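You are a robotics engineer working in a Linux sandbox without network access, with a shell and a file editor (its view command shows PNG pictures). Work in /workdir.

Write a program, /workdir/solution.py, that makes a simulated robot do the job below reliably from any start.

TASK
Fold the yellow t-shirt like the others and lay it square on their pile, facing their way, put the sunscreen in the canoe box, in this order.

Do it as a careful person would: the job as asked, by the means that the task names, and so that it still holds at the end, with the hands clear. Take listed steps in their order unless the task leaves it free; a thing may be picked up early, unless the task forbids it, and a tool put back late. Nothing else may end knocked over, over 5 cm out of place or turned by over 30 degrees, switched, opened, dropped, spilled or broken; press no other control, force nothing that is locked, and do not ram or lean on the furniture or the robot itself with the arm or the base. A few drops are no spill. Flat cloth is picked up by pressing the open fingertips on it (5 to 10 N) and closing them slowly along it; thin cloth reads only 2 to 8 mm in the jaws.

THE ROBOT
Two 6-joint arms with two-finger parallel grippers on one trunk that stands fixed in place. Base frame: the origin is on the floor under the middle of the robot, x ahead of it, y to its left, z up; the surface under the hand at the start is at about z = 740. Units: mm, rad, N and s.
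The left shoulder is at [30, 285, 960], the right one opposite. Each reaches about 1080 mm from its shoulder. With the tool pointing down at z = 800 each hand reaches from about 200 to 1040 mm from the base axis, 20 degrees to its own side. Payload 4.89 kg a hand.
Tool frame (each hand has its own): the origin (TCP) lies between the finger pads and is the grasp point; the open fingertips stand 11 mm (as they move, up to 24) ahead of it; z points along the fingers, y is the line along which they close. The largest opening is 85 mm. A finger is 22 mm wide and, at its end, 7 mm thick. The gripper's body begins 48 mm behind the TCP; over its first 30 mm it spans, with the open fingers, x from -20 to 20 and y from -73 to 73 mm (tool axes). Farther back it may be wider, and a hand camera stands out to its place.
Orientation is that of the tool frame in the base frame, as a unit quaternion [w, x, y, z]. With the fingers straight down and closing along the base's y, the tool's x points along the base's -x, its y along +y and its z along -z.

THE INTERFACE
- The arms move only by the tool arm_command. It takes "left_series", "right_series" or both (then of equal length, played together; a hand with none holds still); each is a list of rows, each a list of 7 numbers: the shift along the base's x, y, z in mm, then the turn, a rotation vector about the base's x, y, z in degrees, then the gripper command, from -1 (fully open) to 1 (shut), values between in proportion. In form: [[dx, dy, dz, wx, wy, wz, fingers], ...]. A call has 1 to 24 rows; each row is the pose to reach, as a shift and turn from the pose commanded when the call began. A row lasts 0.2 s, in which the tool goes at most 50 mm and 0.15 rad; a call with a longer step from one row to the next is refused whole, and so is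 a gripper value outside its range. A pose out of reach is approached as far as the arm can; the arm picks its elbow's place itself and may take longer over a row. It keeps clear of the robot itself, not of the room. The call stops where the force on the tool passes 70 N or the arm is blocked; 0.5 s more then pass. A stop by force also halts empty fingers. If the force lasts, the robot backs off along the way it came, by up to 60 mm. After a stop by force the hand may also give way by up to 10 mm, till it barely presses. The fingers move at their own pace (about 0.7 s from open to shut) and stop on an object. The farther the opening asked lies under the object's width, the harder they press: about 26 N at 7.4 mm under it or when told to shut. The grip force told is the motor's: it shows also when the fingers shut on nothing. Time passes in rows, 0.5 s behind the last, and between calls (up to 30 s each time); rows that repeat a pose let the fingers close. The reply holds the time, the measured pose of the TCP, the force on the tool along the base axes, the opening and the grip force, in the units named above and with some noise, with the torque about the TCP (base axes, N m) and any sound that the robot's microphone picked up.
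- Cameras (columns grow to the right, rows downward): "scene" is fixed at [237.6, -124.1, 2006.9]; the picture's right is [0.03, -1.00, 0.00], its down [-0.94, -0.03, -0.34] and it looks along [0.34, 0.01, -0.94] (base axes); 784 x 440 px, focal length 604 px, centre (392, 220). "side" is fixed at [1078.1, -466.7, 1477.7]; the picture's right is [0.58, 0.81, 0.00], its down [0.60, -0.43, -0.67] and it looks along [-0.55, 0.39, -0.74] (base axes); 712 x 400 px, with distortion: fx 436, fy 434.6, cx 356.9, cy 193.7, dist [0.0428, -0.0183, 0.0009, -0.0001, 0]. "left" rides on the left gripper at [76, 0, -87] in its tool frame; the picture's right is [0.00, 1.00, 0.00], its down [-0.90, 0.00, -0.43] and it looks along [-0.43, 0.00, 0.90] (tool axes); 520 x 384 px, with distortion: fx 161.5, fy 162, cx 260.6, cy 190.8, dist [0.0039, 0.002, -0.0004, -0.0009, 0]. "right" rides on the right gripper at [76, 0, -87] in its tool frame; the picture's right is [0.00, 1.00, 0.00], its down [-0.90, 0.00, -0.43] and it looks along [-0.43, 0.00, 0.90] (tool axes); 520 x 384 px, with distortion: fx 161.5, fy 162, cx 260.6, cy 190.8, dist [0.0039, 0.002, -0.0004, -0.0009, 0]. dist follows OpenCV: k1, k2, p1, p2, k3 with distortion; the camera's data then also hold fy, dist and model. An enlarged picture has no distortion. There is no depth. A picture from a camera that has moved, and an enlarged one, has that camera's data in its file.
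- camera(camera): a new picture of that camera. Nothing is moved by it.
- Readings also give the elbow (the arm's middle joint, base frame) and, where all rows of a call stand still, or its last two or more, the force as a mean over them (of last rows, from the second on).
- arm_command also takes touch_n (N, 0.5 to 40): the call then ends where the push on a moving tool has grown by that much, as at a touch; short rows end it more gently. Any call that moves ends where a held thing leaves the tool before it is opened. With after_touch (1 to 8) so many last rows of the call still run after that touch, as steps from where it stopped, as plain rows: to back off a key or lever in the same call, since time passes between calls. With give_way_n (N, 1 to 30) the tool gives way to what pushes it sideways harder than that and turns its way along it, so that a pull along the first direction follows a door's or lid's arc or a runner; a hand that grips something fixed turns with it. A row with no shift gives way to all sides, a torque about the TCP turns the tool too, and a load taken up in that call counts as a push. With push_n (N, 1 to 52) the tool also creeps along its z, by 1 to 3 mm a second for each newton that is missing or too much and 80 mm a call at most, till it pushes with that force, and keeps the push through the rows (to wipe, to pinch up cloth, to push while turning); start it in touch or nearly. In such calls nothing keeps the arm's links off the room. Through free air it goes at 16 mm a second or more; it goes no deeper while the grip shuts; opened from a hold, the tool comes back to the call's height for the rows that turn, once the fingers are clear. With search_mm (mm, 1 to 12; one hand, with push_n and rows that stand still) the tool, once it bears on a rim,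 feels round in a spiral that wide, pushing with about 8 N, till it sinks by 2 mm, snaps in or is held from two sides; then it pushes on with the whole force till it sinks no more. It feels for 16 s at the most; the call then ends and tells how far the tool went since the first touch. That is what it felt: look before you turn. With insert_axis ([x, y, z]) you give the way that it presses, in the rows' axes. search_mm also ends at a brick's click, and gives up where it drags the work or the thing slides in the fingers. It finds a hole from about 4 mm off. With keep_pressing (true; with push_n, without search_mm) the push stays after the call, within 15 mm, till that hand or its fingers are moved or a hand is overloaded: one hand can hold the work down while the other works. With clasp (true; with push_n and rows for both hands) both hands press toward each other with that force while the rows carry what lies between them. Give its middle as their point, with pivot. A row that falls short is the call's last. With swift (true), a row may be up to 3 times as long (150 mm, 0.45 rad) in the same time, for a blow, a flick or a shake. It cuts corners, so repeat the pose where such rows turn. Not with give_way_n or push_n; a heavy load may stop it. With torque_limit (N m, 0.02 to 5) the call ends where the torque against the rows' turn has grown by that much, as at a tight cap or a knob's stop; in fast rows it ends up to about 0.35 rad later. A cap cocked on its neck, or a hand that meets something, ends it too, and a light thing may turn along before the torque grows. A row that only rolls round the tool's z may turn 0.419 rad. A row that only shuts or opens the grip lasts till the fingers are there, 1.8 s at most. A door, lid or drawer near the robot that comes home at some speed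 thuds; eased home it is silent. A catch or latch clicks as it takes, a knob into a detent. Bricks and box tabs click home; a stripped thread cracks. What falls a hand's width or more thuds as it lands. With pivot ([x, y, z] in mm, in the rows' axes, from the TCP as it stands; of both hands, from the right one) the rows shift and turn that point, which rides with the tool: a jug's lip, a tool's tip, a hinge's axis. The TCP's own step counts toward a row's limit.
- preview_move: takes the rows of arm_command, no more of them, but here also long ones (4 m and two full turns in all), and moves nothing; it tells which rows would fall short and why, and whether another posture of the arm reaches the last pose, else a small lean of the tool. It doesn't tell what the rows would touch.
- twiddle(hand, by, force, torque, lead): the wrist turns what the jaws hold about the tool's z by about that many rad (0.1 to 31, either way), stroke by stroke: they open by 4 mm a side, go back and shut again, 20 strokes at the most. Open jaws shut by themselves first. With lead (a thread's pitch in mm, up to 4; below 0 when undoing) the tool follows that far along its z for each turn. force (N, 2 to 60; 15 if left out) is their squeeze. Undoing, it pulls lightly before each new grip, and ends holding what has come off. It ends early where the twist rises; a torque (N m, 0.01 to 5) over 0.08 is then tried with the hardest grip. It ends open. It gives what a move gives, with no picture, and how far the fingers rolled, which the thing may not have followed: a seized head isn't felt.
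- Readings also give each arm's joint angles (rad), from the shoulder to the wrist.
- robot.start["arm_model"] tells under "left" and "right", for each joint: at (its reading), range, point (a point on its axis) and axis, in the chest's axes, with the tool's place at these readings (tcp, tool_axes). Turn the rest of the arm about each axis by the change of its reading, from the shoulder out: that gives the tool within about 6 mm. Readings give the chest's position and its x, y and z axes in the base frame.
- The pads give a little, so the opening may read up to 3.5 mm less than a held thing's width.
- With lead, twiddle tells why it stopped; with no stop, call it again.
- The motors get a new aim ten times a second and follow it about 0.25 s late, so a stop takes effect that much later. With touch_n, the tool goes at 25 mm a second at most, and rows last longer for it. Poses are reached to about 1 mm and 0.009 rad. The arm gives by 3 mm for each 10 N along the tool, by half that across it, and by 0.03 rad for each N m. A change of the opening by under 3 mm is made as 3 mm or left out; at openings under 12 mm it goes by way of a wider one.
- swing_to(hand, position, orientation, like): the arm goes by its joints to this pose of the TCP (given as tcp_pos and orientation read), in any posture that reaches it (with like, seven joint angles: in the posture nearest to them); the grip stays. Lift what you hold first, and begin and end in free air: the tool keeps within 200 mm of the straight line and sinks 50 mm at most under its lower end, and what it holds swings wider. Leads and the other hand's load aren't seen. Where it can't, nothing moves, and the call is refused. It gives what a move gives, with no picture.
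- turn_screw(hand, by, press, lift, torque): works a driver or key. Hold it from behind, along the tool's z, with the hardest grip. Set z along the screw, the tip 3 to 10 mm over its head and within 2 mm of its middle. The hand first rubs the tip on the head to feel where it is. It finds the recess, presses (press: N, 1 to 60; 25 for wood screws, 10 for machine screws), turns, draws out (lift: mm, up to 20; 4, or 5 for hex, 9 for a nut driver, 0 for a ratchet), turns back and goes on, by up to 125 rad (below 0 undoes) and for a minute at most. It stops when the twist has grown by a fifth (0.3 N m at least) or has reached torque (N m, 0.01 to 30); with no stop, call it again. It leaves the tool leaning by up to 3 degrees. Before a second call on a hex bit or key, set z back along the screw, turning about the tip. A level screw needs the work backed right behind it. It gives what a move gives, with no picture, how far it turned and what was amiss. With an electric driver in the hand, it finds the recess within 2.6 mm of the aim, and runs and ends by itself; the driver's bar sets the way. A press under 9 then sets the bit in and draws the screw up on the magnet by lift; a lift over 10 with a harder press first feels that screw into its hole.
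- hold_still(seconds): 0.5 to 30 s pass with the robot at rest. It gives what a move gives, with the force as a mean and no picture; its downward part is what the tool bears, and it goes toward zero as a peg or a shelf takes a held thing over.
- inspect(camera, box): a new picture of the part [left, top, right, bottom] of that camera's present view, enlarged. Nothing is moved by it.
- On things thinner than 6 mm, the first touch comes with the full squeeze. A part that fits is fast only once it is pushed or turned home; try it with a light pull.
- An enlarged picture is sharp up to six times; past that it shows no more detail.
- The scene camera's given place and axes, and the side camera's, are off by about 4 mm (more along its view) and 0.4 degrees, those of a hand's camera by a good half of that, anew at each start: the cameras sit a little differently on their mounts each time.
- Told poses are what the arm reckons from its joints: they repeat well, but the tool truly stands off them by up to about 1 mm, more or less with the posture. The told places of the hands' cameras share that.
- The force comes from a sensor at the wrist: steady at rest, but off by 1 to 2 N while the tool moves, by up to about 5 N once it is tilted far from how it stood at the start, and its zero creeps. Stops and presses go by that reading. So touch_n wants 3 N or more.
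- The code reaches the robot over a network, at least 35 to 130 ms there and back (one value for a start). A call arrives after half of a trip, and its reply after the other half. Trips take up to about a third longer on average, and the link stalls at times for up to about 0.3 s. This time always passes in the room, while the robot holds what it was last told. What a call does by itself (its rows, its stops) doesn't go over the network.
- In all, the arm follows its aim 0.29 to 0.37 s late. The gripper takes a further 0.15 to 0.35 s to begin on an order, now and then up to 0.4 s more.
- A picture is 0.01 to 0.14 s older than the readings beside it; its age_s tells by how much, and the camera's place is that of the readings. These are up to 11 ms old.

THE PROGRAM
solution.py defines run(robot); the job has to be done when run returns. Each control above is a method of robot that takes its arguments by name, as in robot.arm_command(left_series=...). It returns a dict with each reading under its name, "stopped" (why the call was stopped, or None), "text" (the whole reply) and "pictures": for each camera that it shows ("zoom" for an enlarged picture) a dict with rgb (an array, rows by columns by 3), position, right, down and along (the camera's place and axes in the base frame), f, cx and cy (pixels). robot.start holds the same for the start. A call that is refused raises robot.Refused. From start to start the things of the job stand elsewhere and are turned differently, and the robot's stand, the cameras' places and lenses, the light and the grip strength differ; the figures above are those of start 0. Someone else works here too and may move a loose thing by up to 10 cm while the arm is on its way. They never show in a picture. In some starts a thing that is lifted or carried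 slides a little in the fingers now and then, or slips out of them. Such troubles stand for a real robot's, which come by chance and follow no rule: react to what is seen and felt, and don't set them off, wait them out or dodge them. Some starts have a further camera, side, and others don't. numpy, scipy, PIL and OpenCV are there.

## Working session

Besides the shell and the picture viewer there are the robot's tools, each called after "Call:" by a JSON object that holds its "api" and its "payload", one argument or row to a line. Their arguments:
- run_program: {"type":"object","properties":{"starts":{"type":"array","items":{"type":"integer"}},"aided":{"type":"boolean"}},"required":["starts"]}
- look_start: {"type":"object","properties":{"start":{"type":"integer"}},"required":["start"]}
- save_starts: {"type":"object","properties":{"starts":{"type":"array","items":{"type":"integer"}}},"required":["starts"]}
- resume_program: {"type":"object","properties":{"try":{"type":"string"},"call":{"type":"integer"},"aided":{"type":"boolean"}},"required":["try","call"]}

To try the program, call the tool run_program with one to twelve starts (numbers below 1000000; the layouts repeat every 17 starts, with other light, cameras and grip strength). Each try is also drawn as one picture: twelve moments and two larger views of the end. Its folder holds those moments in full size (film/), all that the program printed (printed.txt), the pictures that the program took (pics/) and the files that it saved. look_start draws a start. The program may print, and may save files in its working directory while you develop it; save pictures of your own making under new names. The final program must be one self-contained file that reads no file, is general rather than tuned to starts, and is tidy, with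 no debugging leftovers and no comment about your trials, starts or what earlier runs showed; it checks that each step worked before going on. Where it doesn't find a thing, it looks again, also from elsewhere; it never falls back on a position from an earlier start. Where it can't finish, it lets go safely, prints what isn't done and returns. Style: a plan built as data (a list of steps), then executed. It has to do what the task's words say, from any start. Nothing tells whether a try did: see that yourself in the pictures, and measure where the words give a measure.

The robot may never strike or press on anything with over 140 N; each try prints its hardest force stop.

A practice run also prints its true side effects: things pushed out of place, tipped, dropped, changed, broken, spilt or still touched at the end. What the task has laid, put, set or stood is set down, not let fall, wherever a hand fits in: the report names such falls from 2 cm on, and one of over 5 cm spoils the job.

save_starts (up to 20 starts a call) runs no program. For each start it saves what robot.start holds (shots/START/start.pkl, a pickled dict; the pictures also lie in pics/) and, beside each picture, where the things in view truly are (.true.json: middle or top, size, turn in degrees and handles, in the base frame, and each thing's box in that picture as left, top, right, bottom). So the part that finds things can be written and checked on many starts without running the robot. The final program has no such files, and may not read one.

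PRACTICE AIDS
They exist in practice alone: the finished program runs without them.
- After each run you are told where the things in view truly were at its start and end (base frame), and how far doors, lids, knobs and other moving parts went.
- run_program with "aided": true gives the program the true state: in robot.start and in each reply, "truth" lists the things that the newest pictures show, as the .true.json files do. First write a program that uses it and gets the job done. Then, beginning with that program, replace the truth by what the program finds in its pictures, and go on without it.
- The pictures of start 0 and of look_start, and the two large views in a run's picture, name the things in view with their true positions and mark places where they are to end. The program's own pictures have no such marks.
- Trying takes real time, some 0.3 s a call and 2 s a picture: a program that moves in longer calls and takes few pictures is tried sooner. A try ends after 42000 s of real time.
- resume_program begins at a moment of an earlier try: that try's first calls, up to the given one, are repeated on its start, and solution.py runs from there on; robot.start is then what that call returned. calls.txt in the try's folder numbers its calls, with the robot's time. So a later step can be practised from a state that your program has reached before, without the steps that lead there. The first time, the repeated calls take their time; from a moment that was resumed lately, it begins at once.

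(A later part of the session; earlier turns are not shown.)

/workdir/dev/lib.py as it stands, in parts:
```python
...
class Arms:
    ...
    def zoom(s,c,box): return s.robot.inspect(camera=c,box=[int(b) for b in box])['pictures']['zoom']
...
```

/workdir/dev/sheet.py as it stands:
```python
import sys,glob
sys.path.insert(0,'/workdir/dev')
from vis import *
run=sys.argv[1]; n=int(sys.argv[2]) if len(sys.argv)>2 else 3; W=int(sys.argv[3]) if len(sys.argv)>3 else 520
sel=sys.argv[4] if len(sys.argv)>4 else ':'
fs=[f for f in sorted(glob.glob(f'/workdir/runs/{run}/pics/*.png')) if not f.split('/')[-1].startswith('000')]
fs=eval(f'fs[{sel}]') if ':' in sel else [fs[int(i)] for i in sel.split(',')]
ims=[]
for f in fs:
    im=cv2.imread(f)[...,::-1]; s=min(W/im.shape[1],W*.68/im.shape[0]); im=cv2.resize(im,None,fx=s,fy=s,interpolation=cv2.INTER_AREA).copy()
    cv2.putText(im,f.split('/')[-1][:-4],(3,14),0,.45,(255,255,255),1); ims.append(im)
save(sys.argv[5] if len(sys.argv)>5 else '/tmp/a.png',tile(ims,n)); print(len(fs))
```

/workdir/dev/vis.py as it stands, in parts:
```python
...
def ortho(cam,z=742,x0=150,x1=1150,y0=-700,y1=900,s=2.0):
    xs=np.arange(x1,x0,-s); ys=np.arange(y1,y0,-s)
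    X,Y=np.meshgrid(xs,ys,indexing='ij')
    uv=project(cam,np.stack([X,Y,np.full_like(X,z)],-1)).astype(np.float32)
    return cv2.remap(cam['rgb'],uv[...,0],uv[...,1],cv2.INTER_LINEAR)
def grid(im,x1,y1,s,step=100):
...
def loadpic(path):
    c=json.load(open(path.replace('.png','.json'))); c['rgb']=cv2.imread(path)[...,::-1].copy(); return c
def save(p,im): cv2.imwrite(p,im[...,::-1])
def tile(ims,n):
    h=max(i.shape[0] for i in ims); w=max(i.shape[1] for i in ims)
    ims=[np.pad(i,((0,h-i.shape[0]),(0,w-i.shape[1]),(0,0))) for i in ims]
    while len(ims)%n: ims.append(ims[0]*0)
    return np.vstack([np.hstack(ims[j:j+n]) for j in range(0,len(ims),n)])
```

Call:
{"api": "run_program", "payload": {
  "starts": [0,17,34,51,68,20],
  "aided": true
}}

```text
start 0: the program ran to its end; ended at 103 s after 52 calls; force stops 0; side effects: none; picture: runs/006_start0/film.png
truly, at the start (base frame, mm): yellow t-shirt middle [712.0, 75.0, 742.0], its own corners (two of the hem, then the upper outer ends) [[932.0, -106.0, 742.0], [954.0, 226.0, 742.0], [614.0, 335.0, 743.0], [581.0, -169.0, 743.0]], the middle of its top edge [509.0, 89.0, 742.0], 100% lying open; sunscreen middle [809.0, -384.0, 789.0], turned 96.0 degrees; camp box top [642.0, -328.0, 744.0], turned 67.0 degrees; canoe box middle [642.0, -328.0, 767.0], turned 67.0 degrees; folded yellow t-shirt middle [720.0, 508.0, 771.0], turned 103.0 degrees; folded yellow t-shirt middle [721.0, 499.0, 750.0], turned 100.0 degrees
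truly, at the end (base frame, mm): yellow t-shirt middle [747.0, 525.0, 791.0], its own corners (two of the hem, then the upper outer ends) [[690.0, 456.0, 789.0], [657.0, 593.0, 782.0], [693.0, 494.0, 787.0], [675.0, 474.0, 783.0]], the middle of its top edge [622.0, 520.0, 783.0], 34% lying open; sunscreen middle [809.0, -384.0, 789.0], turned 96.0 degrees; camp box top [642.0, -328.0, 744.0], turned 67.0 degrees; folded yellow t-shirt middle [720.0, 508.0, 771.0], turned 103.0 degrees; folded yellow t-shirt middle [721.0, 499.0, 750.0], turned 100.0 degrees
38.1, 131.7, 766.3] F[-1.8, -1.5, 6.5] w4.0 g22.3 | r [342.6, 134.1, 766.5] F[0.6, 0.7, 6.2] w3.5 g20.0
down t=49.2 None | l [741.3, 136.2, 781.4] F[-1.1, 0.4, 0.0] w3.5 g22.1 | r [339.4, 139.2, 782.2] F[0.2, -0.4, 0.0] w3.5 g19.4
released t=51.6 None | l [741.4, 151.2, 831.6] F[-0.8, 0.1, 0.3] w21.6 g0.1 | r [338.9, 153.6, 832.6] F[-0.6, -0.2, -0.4] w21.6 g0.1
{'name': 'yellow t-shirt', 'centre': [516.0, 55.0, 747.0], 'corners': [[747.0, 151.0, 750.0], [323.0, 150.0, 751.0], [342.0, -48.0, 754.0], [744.0, -42.0, 743.0]], 'top_z': 769.0, 'own_corners': [[743.0, 5.0, 742.0], [745.0, 90.0, 742.0], [404.0, 39.0, 754.0], [406.0, 48.0, 741.0]], 'lies_open': 0.55, 'neck': [323.0, 62.0, 742.0]}
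1498.3931651115417
pinched t=65.6 None | l [541.9, 119.8, 768.4] F[-0.4, 0.6, 7.1] w7.2 g16.3 | r [543.4, -14.8, 768.7] F[0.4, -0.2, 7.1] w6.7 g13.9
up t=68.7 None | l [422.1, 122.4, 1006.1] F[-0.3, -1.0, -0.5] w6.7 g14.3 | r [423.5, -18.2, 1006.6] F[-0.4, 0.9, -0.7] w6.7 g13.2
over t=72.2 None | l [306.3, 484.1, 1009.6] F[0.0, -0.2, -0.3] w6.7 g13.9 | r [336.8, 347.9, 1008.8] F[-0.4, 0.4, -0.4] w6.7 g12.7
laid t=77.1 None | l [510.4, 531.8, 787.8] F[-1.0, -0.8, 0.8] w6.7 g14.0 | r [539.7, 391.2, 788.3] F[-1.0, 0.6, 0.2] w6.7 g12.8
released t=79.5 None | l [524.2, 535.6, 837.7] F[-1.3, 0.4, -0.1] w27.5 g0.1 | r [554.6, 394.0, 837.8] F[-0.6, -0.4, -0.5] w27.5 g0.1
2261.05561709404
{'name': 'yellow t-shirt', 'centre': [449.0, 450.0, 753.0], 'corners': [[518.0, 558.0, 771.0], [312.0, 536.0, 746.0], [398.0, 306.0, 746.0], [563.0, 371.0, 753.0]], 'top_z': 782.0, 'own_corners': [[403.0, 368.0, 745.0], [365.0, 516.0, 749.0], [410.0, 426.0, 745.0], [392.0, 391.0, 741.0]], 'lies_open': 0.34, 'neck': [325.0, 436.0, 742.0]}
F [540.5 464.5]
pinched t=89.0 None | l [528.8, 462.1, 768.1] F[-2.4, -0.5, 7.0] w8.0 g16.8 | r [659.6, 200.2, 974.1] F[-0.3, -0.9, -1.0] w27.5 g0.0
on pile t=96.9 None | l [817.3, 530.9, 825.7] F[-1.6, 0.1, 0.3] w7.7 g16.1 | r [659.7, 200.2, 974.0] F[-0.3, -0.6, -0.8] w27.5 g0.2
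released t=99.4 None | l [817.8, 530.7, 886.2] F[-1.2, 0.9, -0.2] w30.4 g0.0 | r [659.7, 200.3, 973.9] F[-0.3, -1.4, -1.1] w27.5 g0.0
{'name': 'yellow t-shirt', 'centre': [747.0, 525.0, 791.0], 'corners': [[829.0, 626.0, 804.0], [619.0, 616.0, 769.0], [673.0, 386.0, 776.0], [855.0, 448.0, 777.0]], 'top_z': 817.0, 'own_corners': [[690.0, 456.0, 789.0], [657.0, 593.0, 782.0], [693.0, 494.0, 787.0], [675.0, 474.0, 783.0]], 'lies_open': 0.34, 'neck': [622.0, 520.0, 783.0]}
2600.6597805023193

start 17: the program ran to its end; ended at 99 s after 52 calls; force stops 0; side effects: none; picture: runs/006_start17/film.png
truly, at the start (base frame, mm): yellow t-shirt middle [712.0, 75.0, 742.0], its own corners (two of the hem, then the upper outer ends) [[932.0, -106.0, 742.0], [954.0, 226.0, 742.0], [614.0, 335.0, 743.0], [581.0, -169.0, 743.0]], the middle of its top edge [509.0, 89.0, 742.0], 100% lying open; sunscreen middle [809.0, -384.0, 789.0], turned 96.0 degrees; camp box top [642.0, -328.0, 744.0], turned 67.0 degrees; canoe box middle [642.0, -328.0, 767.0], turned 67.0 degrees
truly, at the end (base frame, mm): yellow t-shirt middle [723.0, 508.0, 802.0], its own corners (two of the hem, then the upper outer ends) [[700.0, 429.0, 794.0], [668.0, 557.0, 798.0], [638.0, 516.0, 783.0], [654.0, 470.0, 783.0]], the middle of its top edge [617.0, 512.0, 789.0], 25% lying open; sunscreen middle [809.0, -384.0, 789.0], turned 96.0 degrees; camp box top [642.0, -328.0, 744.0], turned 67.0 degrees; folded yellow t-shirt middle [720.0, 508.0, 771.0], turned 103.0 degrees; folded yellow t-shirt middle [721.0, 499.0, 750.0], turned 100.0 degrees
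None | l [739.9, 125.7, 766.6] F[0.0, 0.7, 7.5] w3.0 g35.8 | r [344.0, 129.4, 766.0] F[0.0, -0.5, 7.7] w3.4 g35.8
down t=46.4 None | l [742.3, 131.2, 781.9] F[-0.4, -0.4, -0.1] w3.0 g35.3 | r [340.8, 133.8, 781.6] F[1.0, 0.4, -0.3] w2.7 g36.3
released t=48.6 None | l [742.3, 146.2, 831.8] F[-0.2, -0.1, -0.3] w22.4 g0.0 | r [340.9, 148.4, 831.5] F[0.3, 0.9, -0.2] w21.7 g0.1
{'name': 'yellow t-shirt', 'centre': [516.0, 50.0, 748.0], 'corners': [[745.0, 147.0, 750.0], [321.0, 140.0, 754.0], [343.0, -49.0, 741.0], [746.0, -41.0, 743.0]], 'top_z': 768.0, 'own_corners': [[746.0, 7.0, 742.0], [744.0, 81.0, 741.0], [402.0, 33.0, 750.0], [419.0, 52.0, 741.0]], 'lies_open': 0.54, 'neck': [323.0, 53.0, 742.0]}
1336.7562899589539
pinched t=59.4 None | l [542.4, 116.7, 768.6] F[1.3, -0.7, 7.2] w6.5 g21.4 | r [544.4, -18.6, 768.2] F[-1.1, 1.1, 6.9] w5.3 g24.7
up t=62.6 None | l [420.8, 117.3, 1006.9] F[0.0, -0.2, -0.8] w6.1 g19.4 | r [423.8, -22.7, 1005.6] F[0.7, 0.9, 0.1] w5.3 g24.0
over t=66.1 None | l [305.7, 484.4, 1008.4] F[0.3, -0.8, -0.1] w6.1 g18.9 | r [337.2, 347.5, 1008.5] F[-0.1, 1.2, -0.7] w5.3 g24.2
laid t=70.2 None | l [510.8, 531.2, 788.4] F[-0.2, -0.4, 0.2] w6.1 g19.0 | r [540.2, 391.2, 788.0] F[0.2, 1.6, 0.1] w5.3 g23.8
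released t=72.6 None | l [525.5, 535.0, 838.5] F[-0.1, -0.1, -0.4] w28.1 g0.1 | r [554.3, 394.8, 837.7] F[0.8, 1.0, -0.8] w28.1 g0.1
1929.4970316886902
{'name': 'yellow t-shirt', 'centre': [451.0, 447.0, 754.0], 'corners': [[524.0, 555.0, 765.0], [312.0, 528.0, 744.0], [370.0, 319.0, 746.0], [558.0, 377.0, 753.0]], 'top_z': 781.0, 'own_corners': [[406.0, 334.0, 747.0], [377.0, 491.0, 745.0], [398.0, 416.0, 746.0], [420.0, 414.0, 746.0]], 'lies_open': 0.33, 'neck': [325.0, 428.0, 742.0]}
F [541. 466.]
pinched t=82.3 None | l [530.2, 463.5, 768.0] F[-2.1, 0.0, 8.5] w4.6 g35.5 | r [659.5, 198.5, 974.5] F[2.1, 0.5, -0.6] w28.1 g0.1
on pile t=93.4 None | l [817.5, 530.6, 825.9] F[-1.1, -0.1, 0.2] w4.6 g35.7 | r [659.9, 198.7, 974.3] F[2.1, 0.4, -0.2] w28.1 g0.1
released t=95.9 None | l [817.5, 531.0, 885.9] F[-0.2, 0.3, -0.1] w30.4 g0.1 | r [659.8, 198.8, 974.1] F[2.0, 0.3, -0.1] w28.1 g0.1
{'name': 'yellow t-shirt', 'centre': [723.0, 508.0, 802.0], 'corners': [[786.0, 601.0, 795.0], [590.0, 531.0, 804.0], [658.0, 391.0, 781.0], [830.0, 460.0, 790.0]], 'top_z': 828.0, 'own_corners': [[700.0, 429.0, 794.0], [668.0, 557.0, 798.0], [638.0, 516.0, 783.0], [654.0, 470.0, 783.0]], 'lies_open': 0.25, 'neck': [617.0, 512.0, 789.0]}
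2430.407108783722

start 34: the program ran to its end; ended at 88 s after 40 calls; force stops 0; side effects: none; picture: runs/006_start34/film.png
truly, at the start (base frame, mm): yellow t-shirt middle [712.0, 75.0, 742.0], its own corners (two of the hem, then the upper outer ends) [[932.0, -106.0, 742.0], [954.0, 226.0, 742.0], [614.0, 335.0, 743.0], [581.0, -169.0, 743.0]], the middle of its top edge [509.0, 89.0, 742.0], 100% lying open; sunscreen middle [809.0, -384.0, 789.0], turned 96.0 degrees; camp box top [642.0, -328.0, 744.0], turned 67.0 degrees; canoe box middle [642.0, -328.0, 767.0], turned 67.0 degrees
truly, at the end (base frame, mm): yellow t-shirt middle [710.0, 507.0, 801.0], its own corners (two of the hem, then the upper outer ends) [[702.0, 412.0, 783.0], [667.0, 532.0, 783.0], [590.0, 559.0, 747.0], [652.0, 460.0, 783.0]], the middle of its top edge [626.0, 514.0, 783.0], 25% lying open; sunscreen middle [809.0, -384.0, 789.0], turned 96.0 degrees; camp box top [642.0, -328.0, 744.0], turned 67.0 degrees; folded yellow t-shirt middle [720.0, 508.0, 771.0], turned 103.0 degrees; folded yellow t-shirt middle [721.0, 499.0, 750.0], turned 100.0 degrees
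'corners': [[402.0, 321.0, 741.0], [428.0, -161.0, 741.0], [742.0, -98.0, 742.0], [748.0, 234.0, 742.0]], 'top_z': 764.0, 'own_corners': [[742.0, -98.0, 742.0], [748.0, 234.0, 742.0], [402.0, 321.0, 741.0], [428.0, -161.0, 741.0]], 'lies_open': 1.0, 'neck': [320.0, 67.0, 742.0]}
pinched t=26.1 None | l [740.5, -23.7, 765.5] F[-0.8, -0.7, 7.0] w3.5 g24.8 | r [344.7, -23.8, 766.4] F[1.4, -0.3, 7.7] w3.5 g18.4
down t=32.4 None | l [743.7, -38.9, 782.1] F[-0.3, 0.0, -0.5] w3.5 g24.9 | r [342.0, -39.9, 782.6] F[0.7, 0.2, -0.1] w3.5 g18.1
released t=34.7 None | l [743.1, -54.2, 831.0] F[0.0, 0.2, -0.3] w21.6 g0.1 | r [341.6, -55.4, 832.3] F[1.1, 0.0, -0.5] w21.6 g0.0
{'name': 'yellow t-shirt', 'centre': [516.0, 70.0, 745.0], 'corners': [[747.0, 210.0, 742.0], [398.0, 294.0, 742.0], [330.0, -54.0, 752.0], [746.0, -51.0, 751.0]], 'top_z': 762.0, 'own_corners': [[746.0, 3.0, 741.0], [747.0, 210.0, 742.0], [398.0, 294.0, 742.0], [414.0, 22.0, 741.0]], 'lies_open': 0.8, 'neck': [320.0, 38.0, 742.0]}
pinched t=45.9 None | l [741.1, 129.0, 765.7] F[1.1, -0.4, 7.2] w5.1 g2.4 | r [344.3, 129.1, 766.7] F[2.1, -0.8, 6.8] w5.1 g2.9
down t=52.7 None | l [742.6, 134.2, 782.1] F[-0.5, -0.4, 0.0] w5.1 g2.6 | r [341.4, 133.3, 782.5] F[0.6, -0.5, 0.2] w3.2 g24.9
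released t=55.2 None | l [742.3, 148.5, 832.0] F[0.1, -0.3, 0.0] w21.9 g0.0 | r [341.5, 147.5, 832.6] F[0.8, -0.4, -0.6] w22.4 g0.1
{'name': 'yellow t-shirt', 'centre': [518.0, 51.0, 747.0], 'corners': [[747.0, 146.0, 748.0], [324.0, 142.0, 752.0], [338.0, -47.0, 749.0], [747.0, -40.0, 753.0]], 'top_z': 766.0, 'own_corners': [[747.0, 7.0, 741.0], [747.0, 82.0, 741.0], [403.0, 28.0, 750.0], [416.0, 25.0, 741.0]], 'lies_open': 0.54, 'neck': [323.0, 54.0, 742.0]}
1439.2574834823608
pinched t=66.2 None | l [543.5, 49.8, 765.3] F[-1.5, 0.5, 7.3] w3.5 g24.4 | r [325.7, -201.6, 913.6] F[0.3, -0.5, -0.1] w22.4 g0.1
on pile t=81.8 None | l [821.0, 531.3, 829.1] F[-0.7, -0.6, 0.4] w3.5 g24.6 | r [659.8, 198.2, 973.9] F[-0.6, -2.6, 0.0] w22.4 g0.0
released t=84.4 None | l [821.2, 531.7, 889.4] F[-0.2, -0.4, -0.1] w30.5 g0.1 | r [659.8, 198.2, 973.8] F[-0.6, -2.4, -0.6] w22.4 g0.0
{'name': 'yellow t-shirt', 'centre': [710.0, 507.0, 801.0], 'corners': [[773.0, 589.0, 810.0], [574.0, 569.0, 760.0], [658.0, 391.0, 812.0], [831.0, 496.0, 797.0]], 'top_z': 836.0, 'own_corners': [[702.0, 412.0, 783.0], [667.0, 532.0, 783.0], [590.0, 559.0, 747.0], [652.0, 460.0, 783.0]], 'lies_open': 0.25, 'neck': [626.0, 514.0, 783.0]}
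2044.6053698062897

start 51: the program ran to its end; ended at 111 s after 56 calls; force stops 0; side effects: none; picture: runs/006_start51/film.png
truly, at the start (base frame, mm): yellow t-shirt middle [712.0, 75.0, 742.0], its own corners (two of the hem, then the upper outer ends) [[932.0, -106.0, 742.0], [954.0, 226.0, 742.0], [614.0, 335.0, 743.0], [581.0, -169.0, 743.0]], the middle of its top edge [509.0, 89.0, 742.0], 100% lying open; sunscreen middle [809.0, -384.0, 789.0], turned 96.0 degrees; camp box top [642.0, -328.0, 744.0], turned 67.0 degrees; canoe box middle [642.0, -328.0, 767.0], turned 67.0 degrees
truly, at the end (base frame, mm): yellow t-shirt middle [733.0, 516.0, 799.0], its own corners (two of the hem, then the upper outer ends) [[700.0, 442.0, 798.0], [637.0, 500.0, 804.0], [586.0, 502.0, 756.0], [710.0, 435.0, 783.0]], the middle of its top edge [644.0, 582.0, 798.0], 26% lying open; sunscreen middle [809.0, -384.0, 789.0], turned 96.0 degrees; camp box top [642.0, -328.0, 744.0], turned 67.0 degrees; folded yellow t-shirt middle [720.0, 508.0, 771.0], turned 103.0 degrees; folded yellow t-shirt middle [721.0, 499.0, 750.0], turned 100.0 degrees
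[748.6, 146.9, 765.8] F[-0.7, -1.1, 7.4] w3.9 g27.9 | r [353.5, 150.3, 766.3] F[0.8, 1.4, 6.0] w3.7 g27.9
down t=50.9 None | l [751.1, 153.1, 782.0] F[-0.9, -0.1, 0.0] w3.9 g27.7 | r [349.7, 155.2, 781.7] F[-0.2, -0.4, -0.2] w3.7 g28.0
released t=53.2 None | l [751.1, 168.1, 832.0] F[-0.4, -0.7, -0.5] w22.1 g0.0 | r [350.0, 169.7, 831.3] F[0.1, 0.1, -0.3] w21.6 g0.0
{'name': 'yellow t-shirt', 'centre': [531.0, 60.0, 747.0], 'corners': [[759.0, 166.0, 748.0], [335.0, 165.0, 755.0], [449.0, -155.0, 742.0], [746.0, -33.0, 742.0]], 'top_z': 766.0, 'own_corners': [[759.0, 10.0, 742.0], [759.0, 109.0, 741.0], [425.0, 47.0, 741.0], [449.0, -155.0, 742.0]], 'lies_open': 0.67, 'neck': [332.0, 80.0, 742.0]}
1441.7599167823792
pinched t=63.7 None | l [552.6, 101.0, 766.5] F[0.4, 0.1, 8.1] w3.9 g27.9 | r [575.0, -32.4, 766.1] F[-0.8, 1.4, 6.1] w3.2 g27.8
up t=66.8 None | l [431.7, 83.8, 1005.3] F[-0.1, 0.1, -1.0] w3.9 g27.6 | r [456.0, -55.7, 1006.0] F[0.2, 0.1, -0.7] w3.2 g27.9
over t=70.6 None | l [305.8, 484.4, 1008.8] F[-0.5, -0.3, -0.7] w3.9 g28.0 | r [337.0, 348.7, 1008.3] F[-0.3, -0.2, -0.3] w3.2 g28.3
laid t=74.7 None | l [511.1, 530.9, 788.1] F[-0.7, 0.0, -0.4] w3.9 g28.1 | r [539.9, 390.8, 788.5] F[0.0, 0.3, 0.5] w3.2 g27.9
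released t=77.0 None | l [525.2, 534.4, 838.8] F[-0.5, 0.0, -0.8] w28.1 g0.1 | r [554.5, 394.6, 837.7] F[0.6, -0.2, -0.3] w28.3 g0.1
1997.8042395114899
{'name': 'yellow t-shirt', 'centre': [441.0, 483.0, 756.0], 'corners': [[514.0, 603.0, 765.0], [318.0, 589.0, 745.0], [387.0, 328.0, 745.0], [505.0, 336.0, 749.0]], 'top_z': 785.0, 'own_corners': [[399.0, 354.0, 742.0], [383.0, 506.0, 751.0], [403.0, 524.0, 759.0], [437.0, 345.0, 741.0]], 'lies_open': 0.38, 'neck': [310.0, 509.0, 750.0]}
F [509.5 469.5]
pinched t=91.8 None | l [488.3, 465.5, 768.2] F[0.0, 2.1, 7.4] w9.2 g27.7 | r [659.7, 198.3, 974.3] F[-0.1, 0.8, 1.1] w28.3 g0.0
on pile t=102.8 None | l [809.9, 528.6, 825.9] F[-1.0, -0.3, 0.3] w8.7 g27.5 | r [659.4, 198.5, 974.3] F[0.1, 0.8, 1.6] w28.3 g0.1
spread t=107.4 None | l [809.6, 529.0, 808.4] F[-0.2, -0.2, -0.3] w80.0 g0.1 | r [659.6, 198.6, 974.2] F[0.4, 0.4, 1.7] w28.3 g0.1
{'name': 'yellow t-shirt', 'centre': [733.0, 516.0, 799.0], 'corners': [[625.0, 601.0, 783.0], [580.0, 478.0, 781.0], [850.0, 457.0, 780.0], [858.0, 557.0, 792.0]], 'top_z': 838.0, 'own_corners': [[700.0, 442.0, 798.0], [637.0, 500.0, 804.0], [586.0, 502.0, 756.0], [710.0, 435.0, 783.0]], 'lies_open': 0.26, 'neck': [644.0, 582.0, 798.0]}
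2626.9638724327087

start 68: the program ran to its end; ended at 112 s after 56 calls; force stops 0; side effects: none; picture: runs/006_start68/film.png
truly, at the start (base frame, mm): yellow t-shirt middle [712.0, 75.0, 742.0], its own corners (two of the hem, then the upper outer ends) [[932.0, -106.0, 742.0], [954.0, 226.0, 742.0], [614.0, 335.0, 743.0], [581.0, -169.0, 743.0]], the middle of its top edge [509.0, 89.0, 742.0], 100% lying open; sunscreen middle [809.0, -384.0, 789.0], turned 96.0 degrees; camp box top [642.0, -328.0, 744.0], turned 67.0 degrees; canoe box middle [642.0, -328.0, 767.0], turned 67.0 degrees; folded yellow t-shirt middle [720.0, 508.0, 771.0], turned 103.0 degrees; folded yellow t-shirt middle [721.0, 499.0, 750.0], turned 100.0 degrees
truly, at the end (base frame, mm): yellow t-shirt middle [729.0, 507.0, 802.0], its own corners (two of the hem, then the upper outer ends) [[673.0, 427.0, 791.0], [638.0, 553.0, 791.0], [673.0, 474.0, 809.0], [680.0, 486.0, 806.0]], the middle of its top edge [616.0, 496.0, 798.0], 25% lying open; sunscreen middle [809.0, -384.0, 789.0], turned 96.0 degrees; camp box top [642.0, -328.0, 744.0], turned 67.0 degrees; folded yellow t-shirt middle [720.0, 508.0, 771.0], turned 103.0 degrees; folded yellow t-shirt middle [721.0, 499.0, 750.0], turned 100.0 degrees
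one | l [741.2, 129.6, 766.5] F[-1.5, 1.0, 6.6] w2.3 g28.7 | r [345.1, 135.1, 766.5] F[1.5, -0.2, 6.2] w4.7 g3.9
down t=53.9 None | l [743.2, 133.6, 782.3] F[-0.5, -0.5, 0.5] w2.3 g28.9 | r [341.0, 139.3, 782.2] F[0.3, 0.4, -0.1] w4.4 g3.6
released t=56.3 None | l [743.8, 148.5, 832.2] F[0.0, -0.6, -0.5] w22.4 g0.1 | r [341.3, 154.5, 831.7] F[0.2, 0.2, -0.5] w21.6 g0.1
{'name': 'yellow t-shirt', 'centre': [514.0, 53.0, 748.0], 'corners': [[740.0, 158.0, 750.0], [322.0, 147.0, 751.0], [338.0, -46.0, 746.0], [741.0, -44.0, 753.0]], 'top_z': 769.0, 'own_corners': [[742.0, 4.0, 742.0], [742.0, 107.0, 741.0], [406.0, 47.0, 752.0], [407.0, 65.0, 741.0]], 'lies_open': 0.56, 'neck': [321.0, 59.0, 742.0]}
1493.6340889930725
pinched t=66.7 None | l [540.7, 121.8, 768.4] F[-1.1, -0.4, 7.5] w6.8 g18.3 | r [542.7, -14.2, 768.7] F[-0.3, -0.7, 7.4] w5.2 g19.0
up t=69.9 None | l [419.2, 122.5, 1006.0] F[0.4, -0.7, -0.4] w6.8 g17.8 | r [421.6, -18.5, 1005.5] F[1.0, 1.0, -0.1] w5.2 g19.1
over t=73.4 None | l [305.6, 483.2, 1009.5] F[0.7, -0.9, 0.2] w6.8 g17.4 | r [336.9, 347.9, 1009.2] F[0.8, 0.2, -0.4] w4.7 g18.3
laid t=77.6 None | l [511.1, 532.1, 787.8] F[-0.1, -0.9, 0.1] w6.8 g17.5 | r [540.5, 391.5, 788.0] F[0.0, 1.3, -0.2] w4.7 g18.8
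released t=80.0 None | l [525.5, 535.4, 837.7] F[0.0, -0.4, -0.3] w27.6 g0.1 | r [554.6, 395.2, 838.4] F[1.1, 0.3, -0.5] w28.1 g0.0
2056.786698579788
{'name': 'yellow t-shirt', 'centre': [450.0, 443.0, 754.0], 'corners': [[518.0, 559.0, 763.0], [314.0, 523.0, 747.0], [369.0, 313.0, 751.0], [568.0, 372.0, 759.0]], 'top_z': 780.0, 'own_corners': [[408.0, 353.0, 743.0], [367.0, 505.0, 742.0], [402.0, 411.0, 750.0], [416.0, 415.0, 746.0]], 'lies_open': 0.33, 'neck': [329.0, 423.0, 742.0]}
F [543.  465.5]
pinched t=95.9 None | l [521.9, 460.1, 769.5] F[-0.1, -0.2, 8.4] w7.5 g17.3 | r [659.5, 198.6, 973.5] F[-2.0, 1.5, 1.6] w28.1 g0.1
on pile t=104.0 None | l [809.3, 528.8, 826.2] F[-0.7, -0.8, 0.6] w7.3 g17.0 | r [659.6, 198.7, 973.5] F[-2.2, 1.0, 1.8] w28.1 g0.1
spread t=108.7 None | l [809.3, 529.1, 813.1] F[0.1, -0.3, 0.6] w80.1 g0.0 | r [659.6, 198.7, 973.4] F[-2.1, 1.0, 1.7] w28.1 g0.0
{'name': 'yellow t-shirt', 'centre': [729.0, 507.0, 802.0], 'corners': [[798.0, 599.0, 790.0], [612.0, 586.0, 793.0], [658.0, 387.0, 790.0], [830.0, 459.0, 793.0]], 'top_z': 838.0, 'own_corners': [[673.0, 427.0, 791.0], [638.0, 553.0, 791.0], [673.0, 474.0, 809.0], [680.0, 486.0, 806.0]], 'lies_open': 0.25, 'neck': [616.0, 496.0, 798.0]}
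2599.3407435417175

start 20: the program ran to its end; ended at 129 s after 59 calls; force stops 0; side effects: none; picture: runs/006_start20/film.png
truly, at the start (base frame, mm): yellow t-shirt middle [680.0, 74.0, 742.0], its own corners (two of the hem, then the upper outer ends) [[928.0, -66.0, 742.0], [892.0, 265.0, 742.0], [539.0, 313.0, 743.0], [593.0, -189.0, 743.0]], the middle of its top edge [478.0, 52.0, 742.0], 100% lying open; sunscreen middle [845.0, -298.0, 789.0], turned -3.0 degrees; camp box top [583.0, -265.0, 744.0], turned 168.0 degrees; canoe box middle [583.0, -265.0, 767.0], turned 168.0 degrees; folded yellow t-shirt middle [666.0, 519.0, 771.0], turned 98.0 degrees; folded yellow t-shirt middle [666.0, 511.0, 750.0], turned 95.0 degrees
truly, at the end (base frame, mm): yellow t-shirt middle [683.0, 508.0, 797.0], its own corners (two of the hem, then the upper outer ends) [[641.0, 432.0, 789.0], [568.0, 497.0, 775.0], [675.0, 480.0, 796.0], [656.0, 496.0, 799.0]], the middle of its top edge [622.0, 472.0, 796.0], 26% lying open; sunscreen middle [845.0, -298.0, 789.0], turned -3.0 degrees; camp box top [583.0, -265.0, 744.0], turned 168.0 degrees; folded yellow t-shirt middle [707.0, 540.0, 771.0], turned 111.0 degrees; folded yellow t-shirt middle [667.0, 511.0, 750.0], turned 95.0 degrees
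]], 'top_z': 763.0, 'own_corners': [[749.0, 5.0, 742.0], [746.0, 100.0, 741.0], [407.0, 17.0, 745.0], [416.0, 48.0, 741.0]], 'lies_open': 0.56, 'neck': [324.0, 62.0, 742.0]}
1108.557683467865
pinched t=59.7 None | l [543.7, 123.8, 769.2] F[0.1, 1.6, 7.3] w6.3 g27.3 | r [545.5, -11.6, 768.7] F[-0.2, -1.0, 7.4] w6.3 g22.4
up t=62.9 None | l [422.4, 125.5, 1006.6] F[-0.7, 0.7, -0.9] w6.3 g26.8 | r [423.7, -15.1, 1006.5] F[0.2, -0.5, -0.7] w6.3 g22.3
over t=66.8 None | l [296.0, 537.8, 1009.2] F[-0.5, 0.3, -0.3] w6.3 g26.7 | r [315.4, 397.8, 1008.9] F[0.1, -0.8, -0.5] w6.3 g22.2
laid t=71.0 None | l [503.6, 566.4, 788.1] F[-1.6, 0.4, 0.9] w6.3 g26.9 | r [520.1, 422.4, 786.9] F[0.3, -0.8, 0.9] w6.3 g22.0
released t=73.4 None | l [518.9, 568.5, 838.0] F[-0.7, -0.1, -0.4] w28.5 g0.1 | r [535.2, 424.7, 837.1] F[0.6, -1.1, -0.2] w28.5 g0.0
1896.6687502861023
{'name': 'yellow t-shirt', 'centre': [438.0, 491.0, 753.0], 'corners': [[510.0, 598.0, 767.0], [309.0, 581.0, 748.0], [352.0, 366.0, 748.0], [536.0, 401.0, 761.0]], 'top_z': 781.0, 'own_corners': [[375.0, 412.0, 743.0], [360.0, 531.0, 744.0], [376.0, 458.0, 753.0], [398.0, 466.0, 745.0]], 'lies_open': 0.32, 'neck': [319.0, 481.0, 742.0]}
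F [523.  499.5]
pinched t=86.5 None | l [495.8, 561.7, 773.2] F[-1.8, 0.0, 7.5] w9.3 g43.1 | r [578.6, 215.9, 974.4] F[1.2, -1.0, 0.0] w28.5 g0.0
released t=91.4 None | l [578.2, 572.4, 867.2] F[-0.8, 0.3, -0.8] w27.9 g0.1 | r [578.7, 216.0, 974.2] F[1.1, -1.1, 0.0] w28.5 g0.0
pinched t=107.2 None | l [515.5, 432.8, 772.5] F[0.4, 0.0, 6.8] w6.3 g21.5 | r [578.7, 216.1, 974.2] F[1.6, -1.5, 0.6] w28.5 g0.0
released t=112.1 None | l [595.0, 444.1, 866.1] F[-0.8, -0.2, -1.1] w27.9 g0.0 | r [578.8, 216.2, 974.1] F[1.6, -1.5, 0.6] w28.5 g0.0
pinched t=120.2 None | l [583.9, 508.5, 812.8] F[-3.2, -0.1, 6.7] w3.6 g42.8 | r [578.6, 216.0, 974.3] F[1.7, -1.6, 0.4] w28.5 g0.1
on pile t=123.4 None | l [769.6, 533.0, 824.7] F[-1.9, 0.1, 0.1] w3.6 g42.9 | r [578.9, 216.1, 974.2] F[1.7, -1.4, 0.3] w28.5 g0.0
released t=125.8 None | l [769.7, 533.1, 884.8] F[-0.4, -0.3, -0.7] w30.3 g0.0 | r [578.7, 216.1, 974.2] F[1.4, -1.7, 0.7] w28.5 g0.0
{'name': 'yellow t-shirt', 'centre': [683.0, 508.0, 797.0], 'corners': [[691.0, 621.0, 798.0], [544.0, 546.0, 769.0], [667.0, 395.0, 778.0], [797.0, 473.0, 808.0]], 'top_z': 832.0, 'own_corners': [[641.0, 432.0, 789.0], [568.0, 497.0, 775.0], [675.0, 480.0, 796.0], [656.0, 496.0, 799.0]], 'lies_open': 0.26, 'neck': [622.0, 472.0, 796.0]}
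2985.8643798828125
```

```bash
cd /workdir; head -qn2 runs/005*/printed.txt
```

```text
head: cannot open 'runs/005*/printed.txt' for reading: No such file or directory
```

```bash
cd /workdir
python3 dev/sheet.py 006_start0 4 440; python3 dev/sheet.py 006_start17 4 440 '-12:' /tmp/b.png
```

```text
16
12
```

View /tmp/a.png

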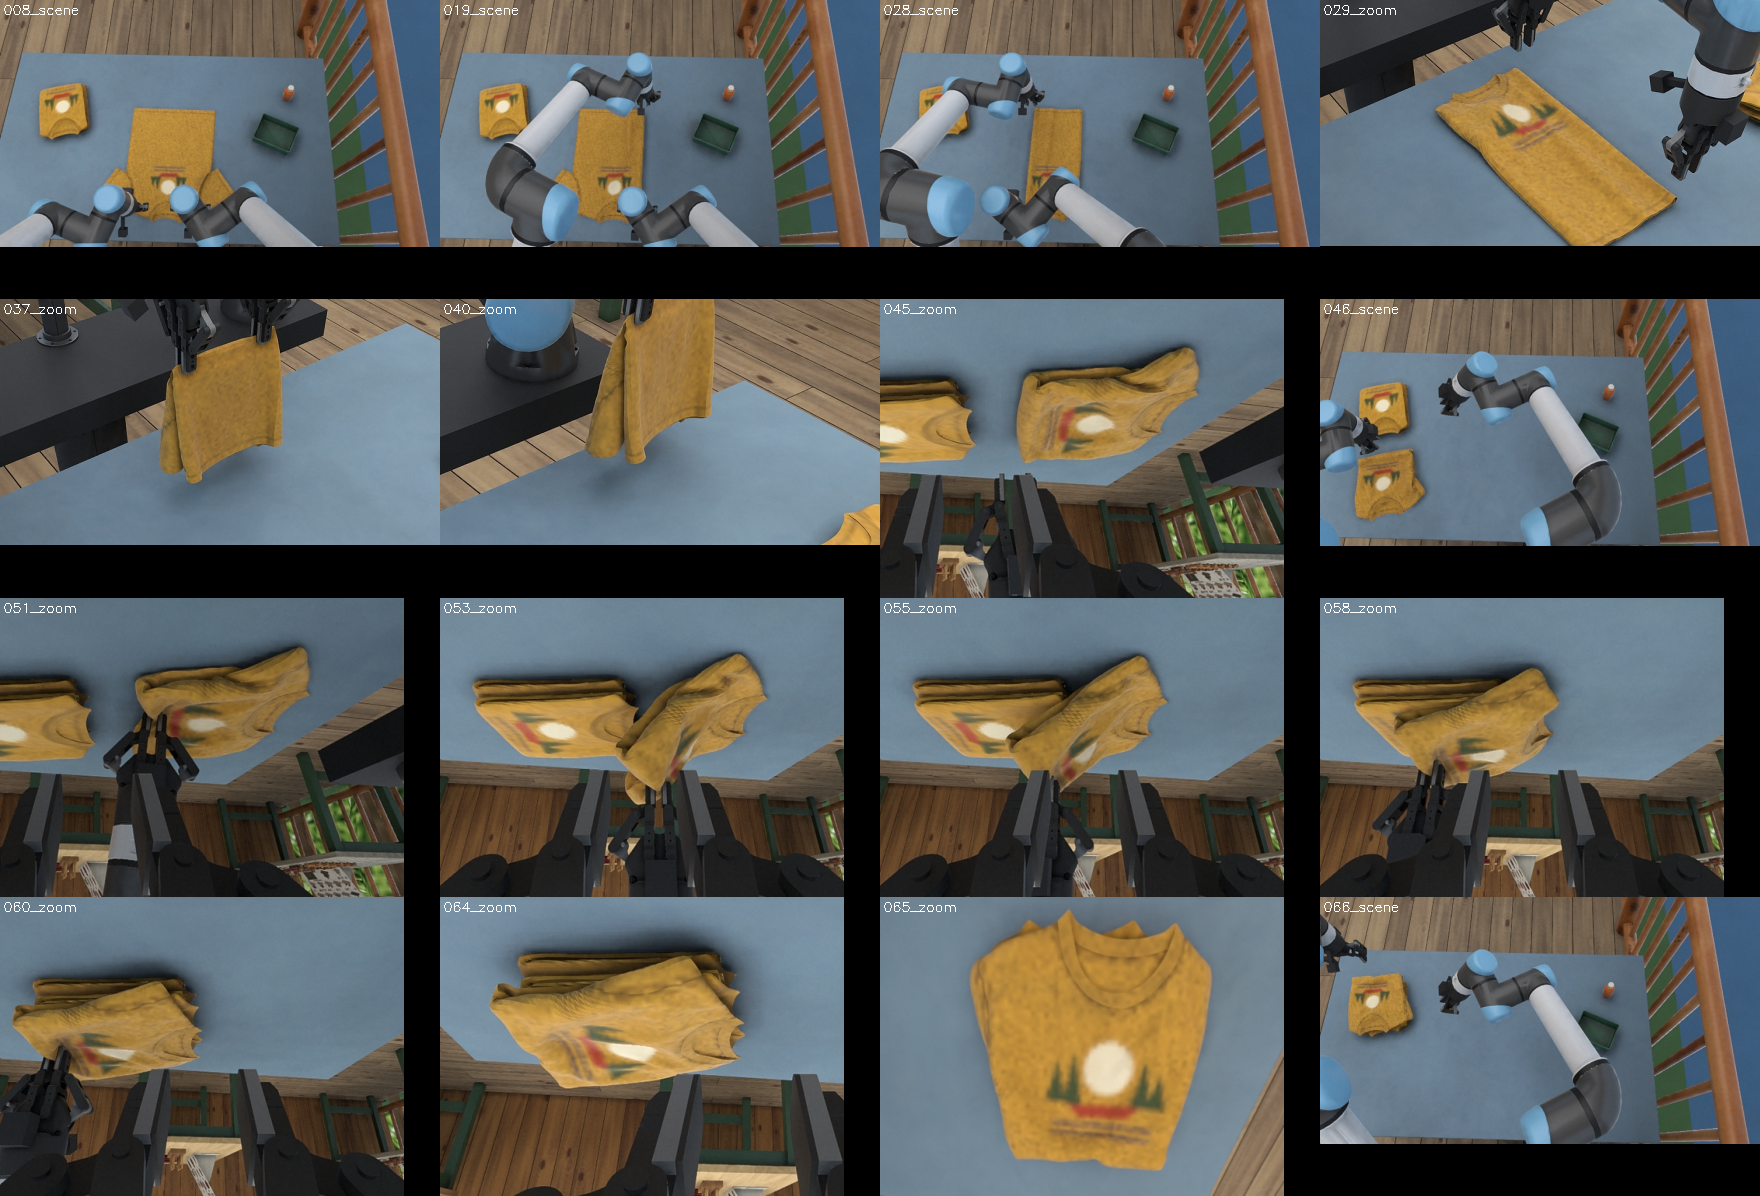

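View /tmp/b.png

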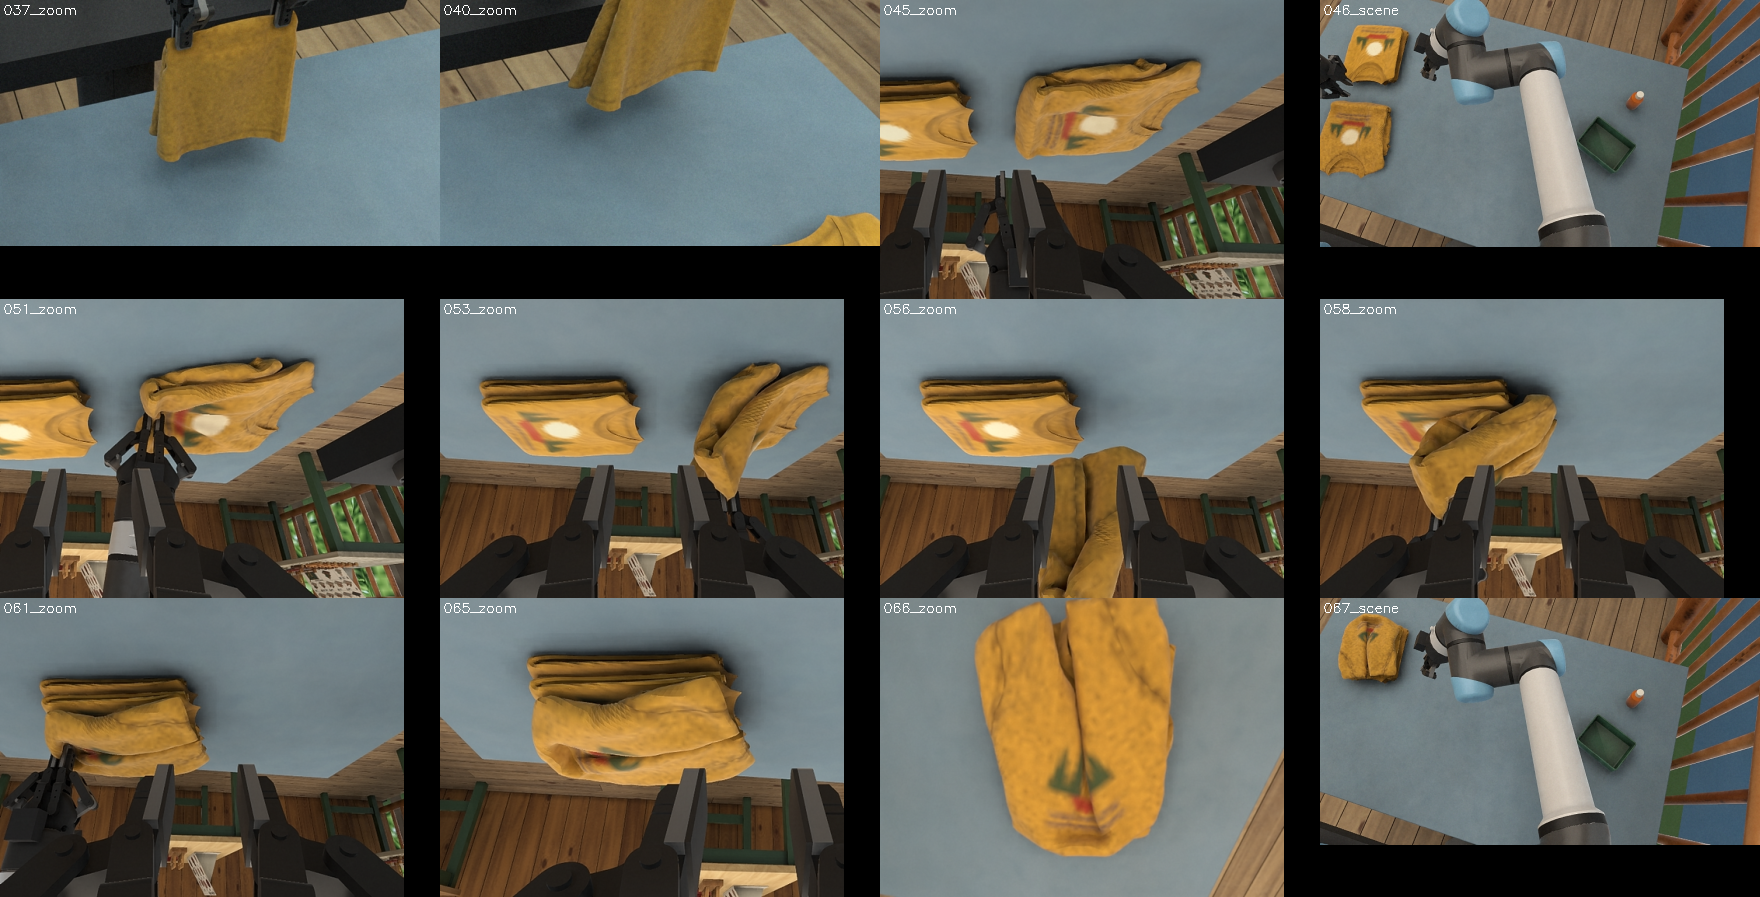

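```bash
cd /workdir/dev; python3 -c "
from vis import *
import glob
ims=[]
for s in (0,34,51,68,20):
    fs=sorted(glob.glob(f'/workdir/runs/006_start{s}/pics/*zoom.png'))
    c=loadpic(fs[-1]); C=(720,508) if s!=20 else (680,520)
    ims.append(grid(ortho(c,z=790,x0=C[0]-170,x1=C[0]+170,y0=C[1]-170,y1=C[1]+170,s=1),C[0]+170,C[1]+170,1,50))
for s,n in ((0,'046_scene'),(17,'046_scene'),(68,None),(20,None),(51,None)):
    fs=sorted(glob.glob(f'/workdir/runs/006_start{s}/pics/*scene.png'))
    c=loadpic(fs[4]); C=(450,460)
    ims.append(grid(ortho(c,z=755,x0=C[0]-170,x1=C[0]+170,y0=C[1]-170,y1=C[1]+170,s=1),C[0]+170,C[1]+170,1,50))
for s in (0,17,68,20,51):
    fs=sorted(glob.glob(f'/workdir/runs/006_start{s}/pics/*zoom.png'))
    c=loadpic(fs[0]); C=(530,55)
    ims.append(grid(ortho(c,z=748,x0=C[0]-255,x1=C[0]+255,y0=C[1]-255,y1=C[1]+255,s=1.5),C[0]+255,C[1]+255,1.5,100))
save('/tmp/a.png',tile(ims,5))
"
```

```text
(no output)
```

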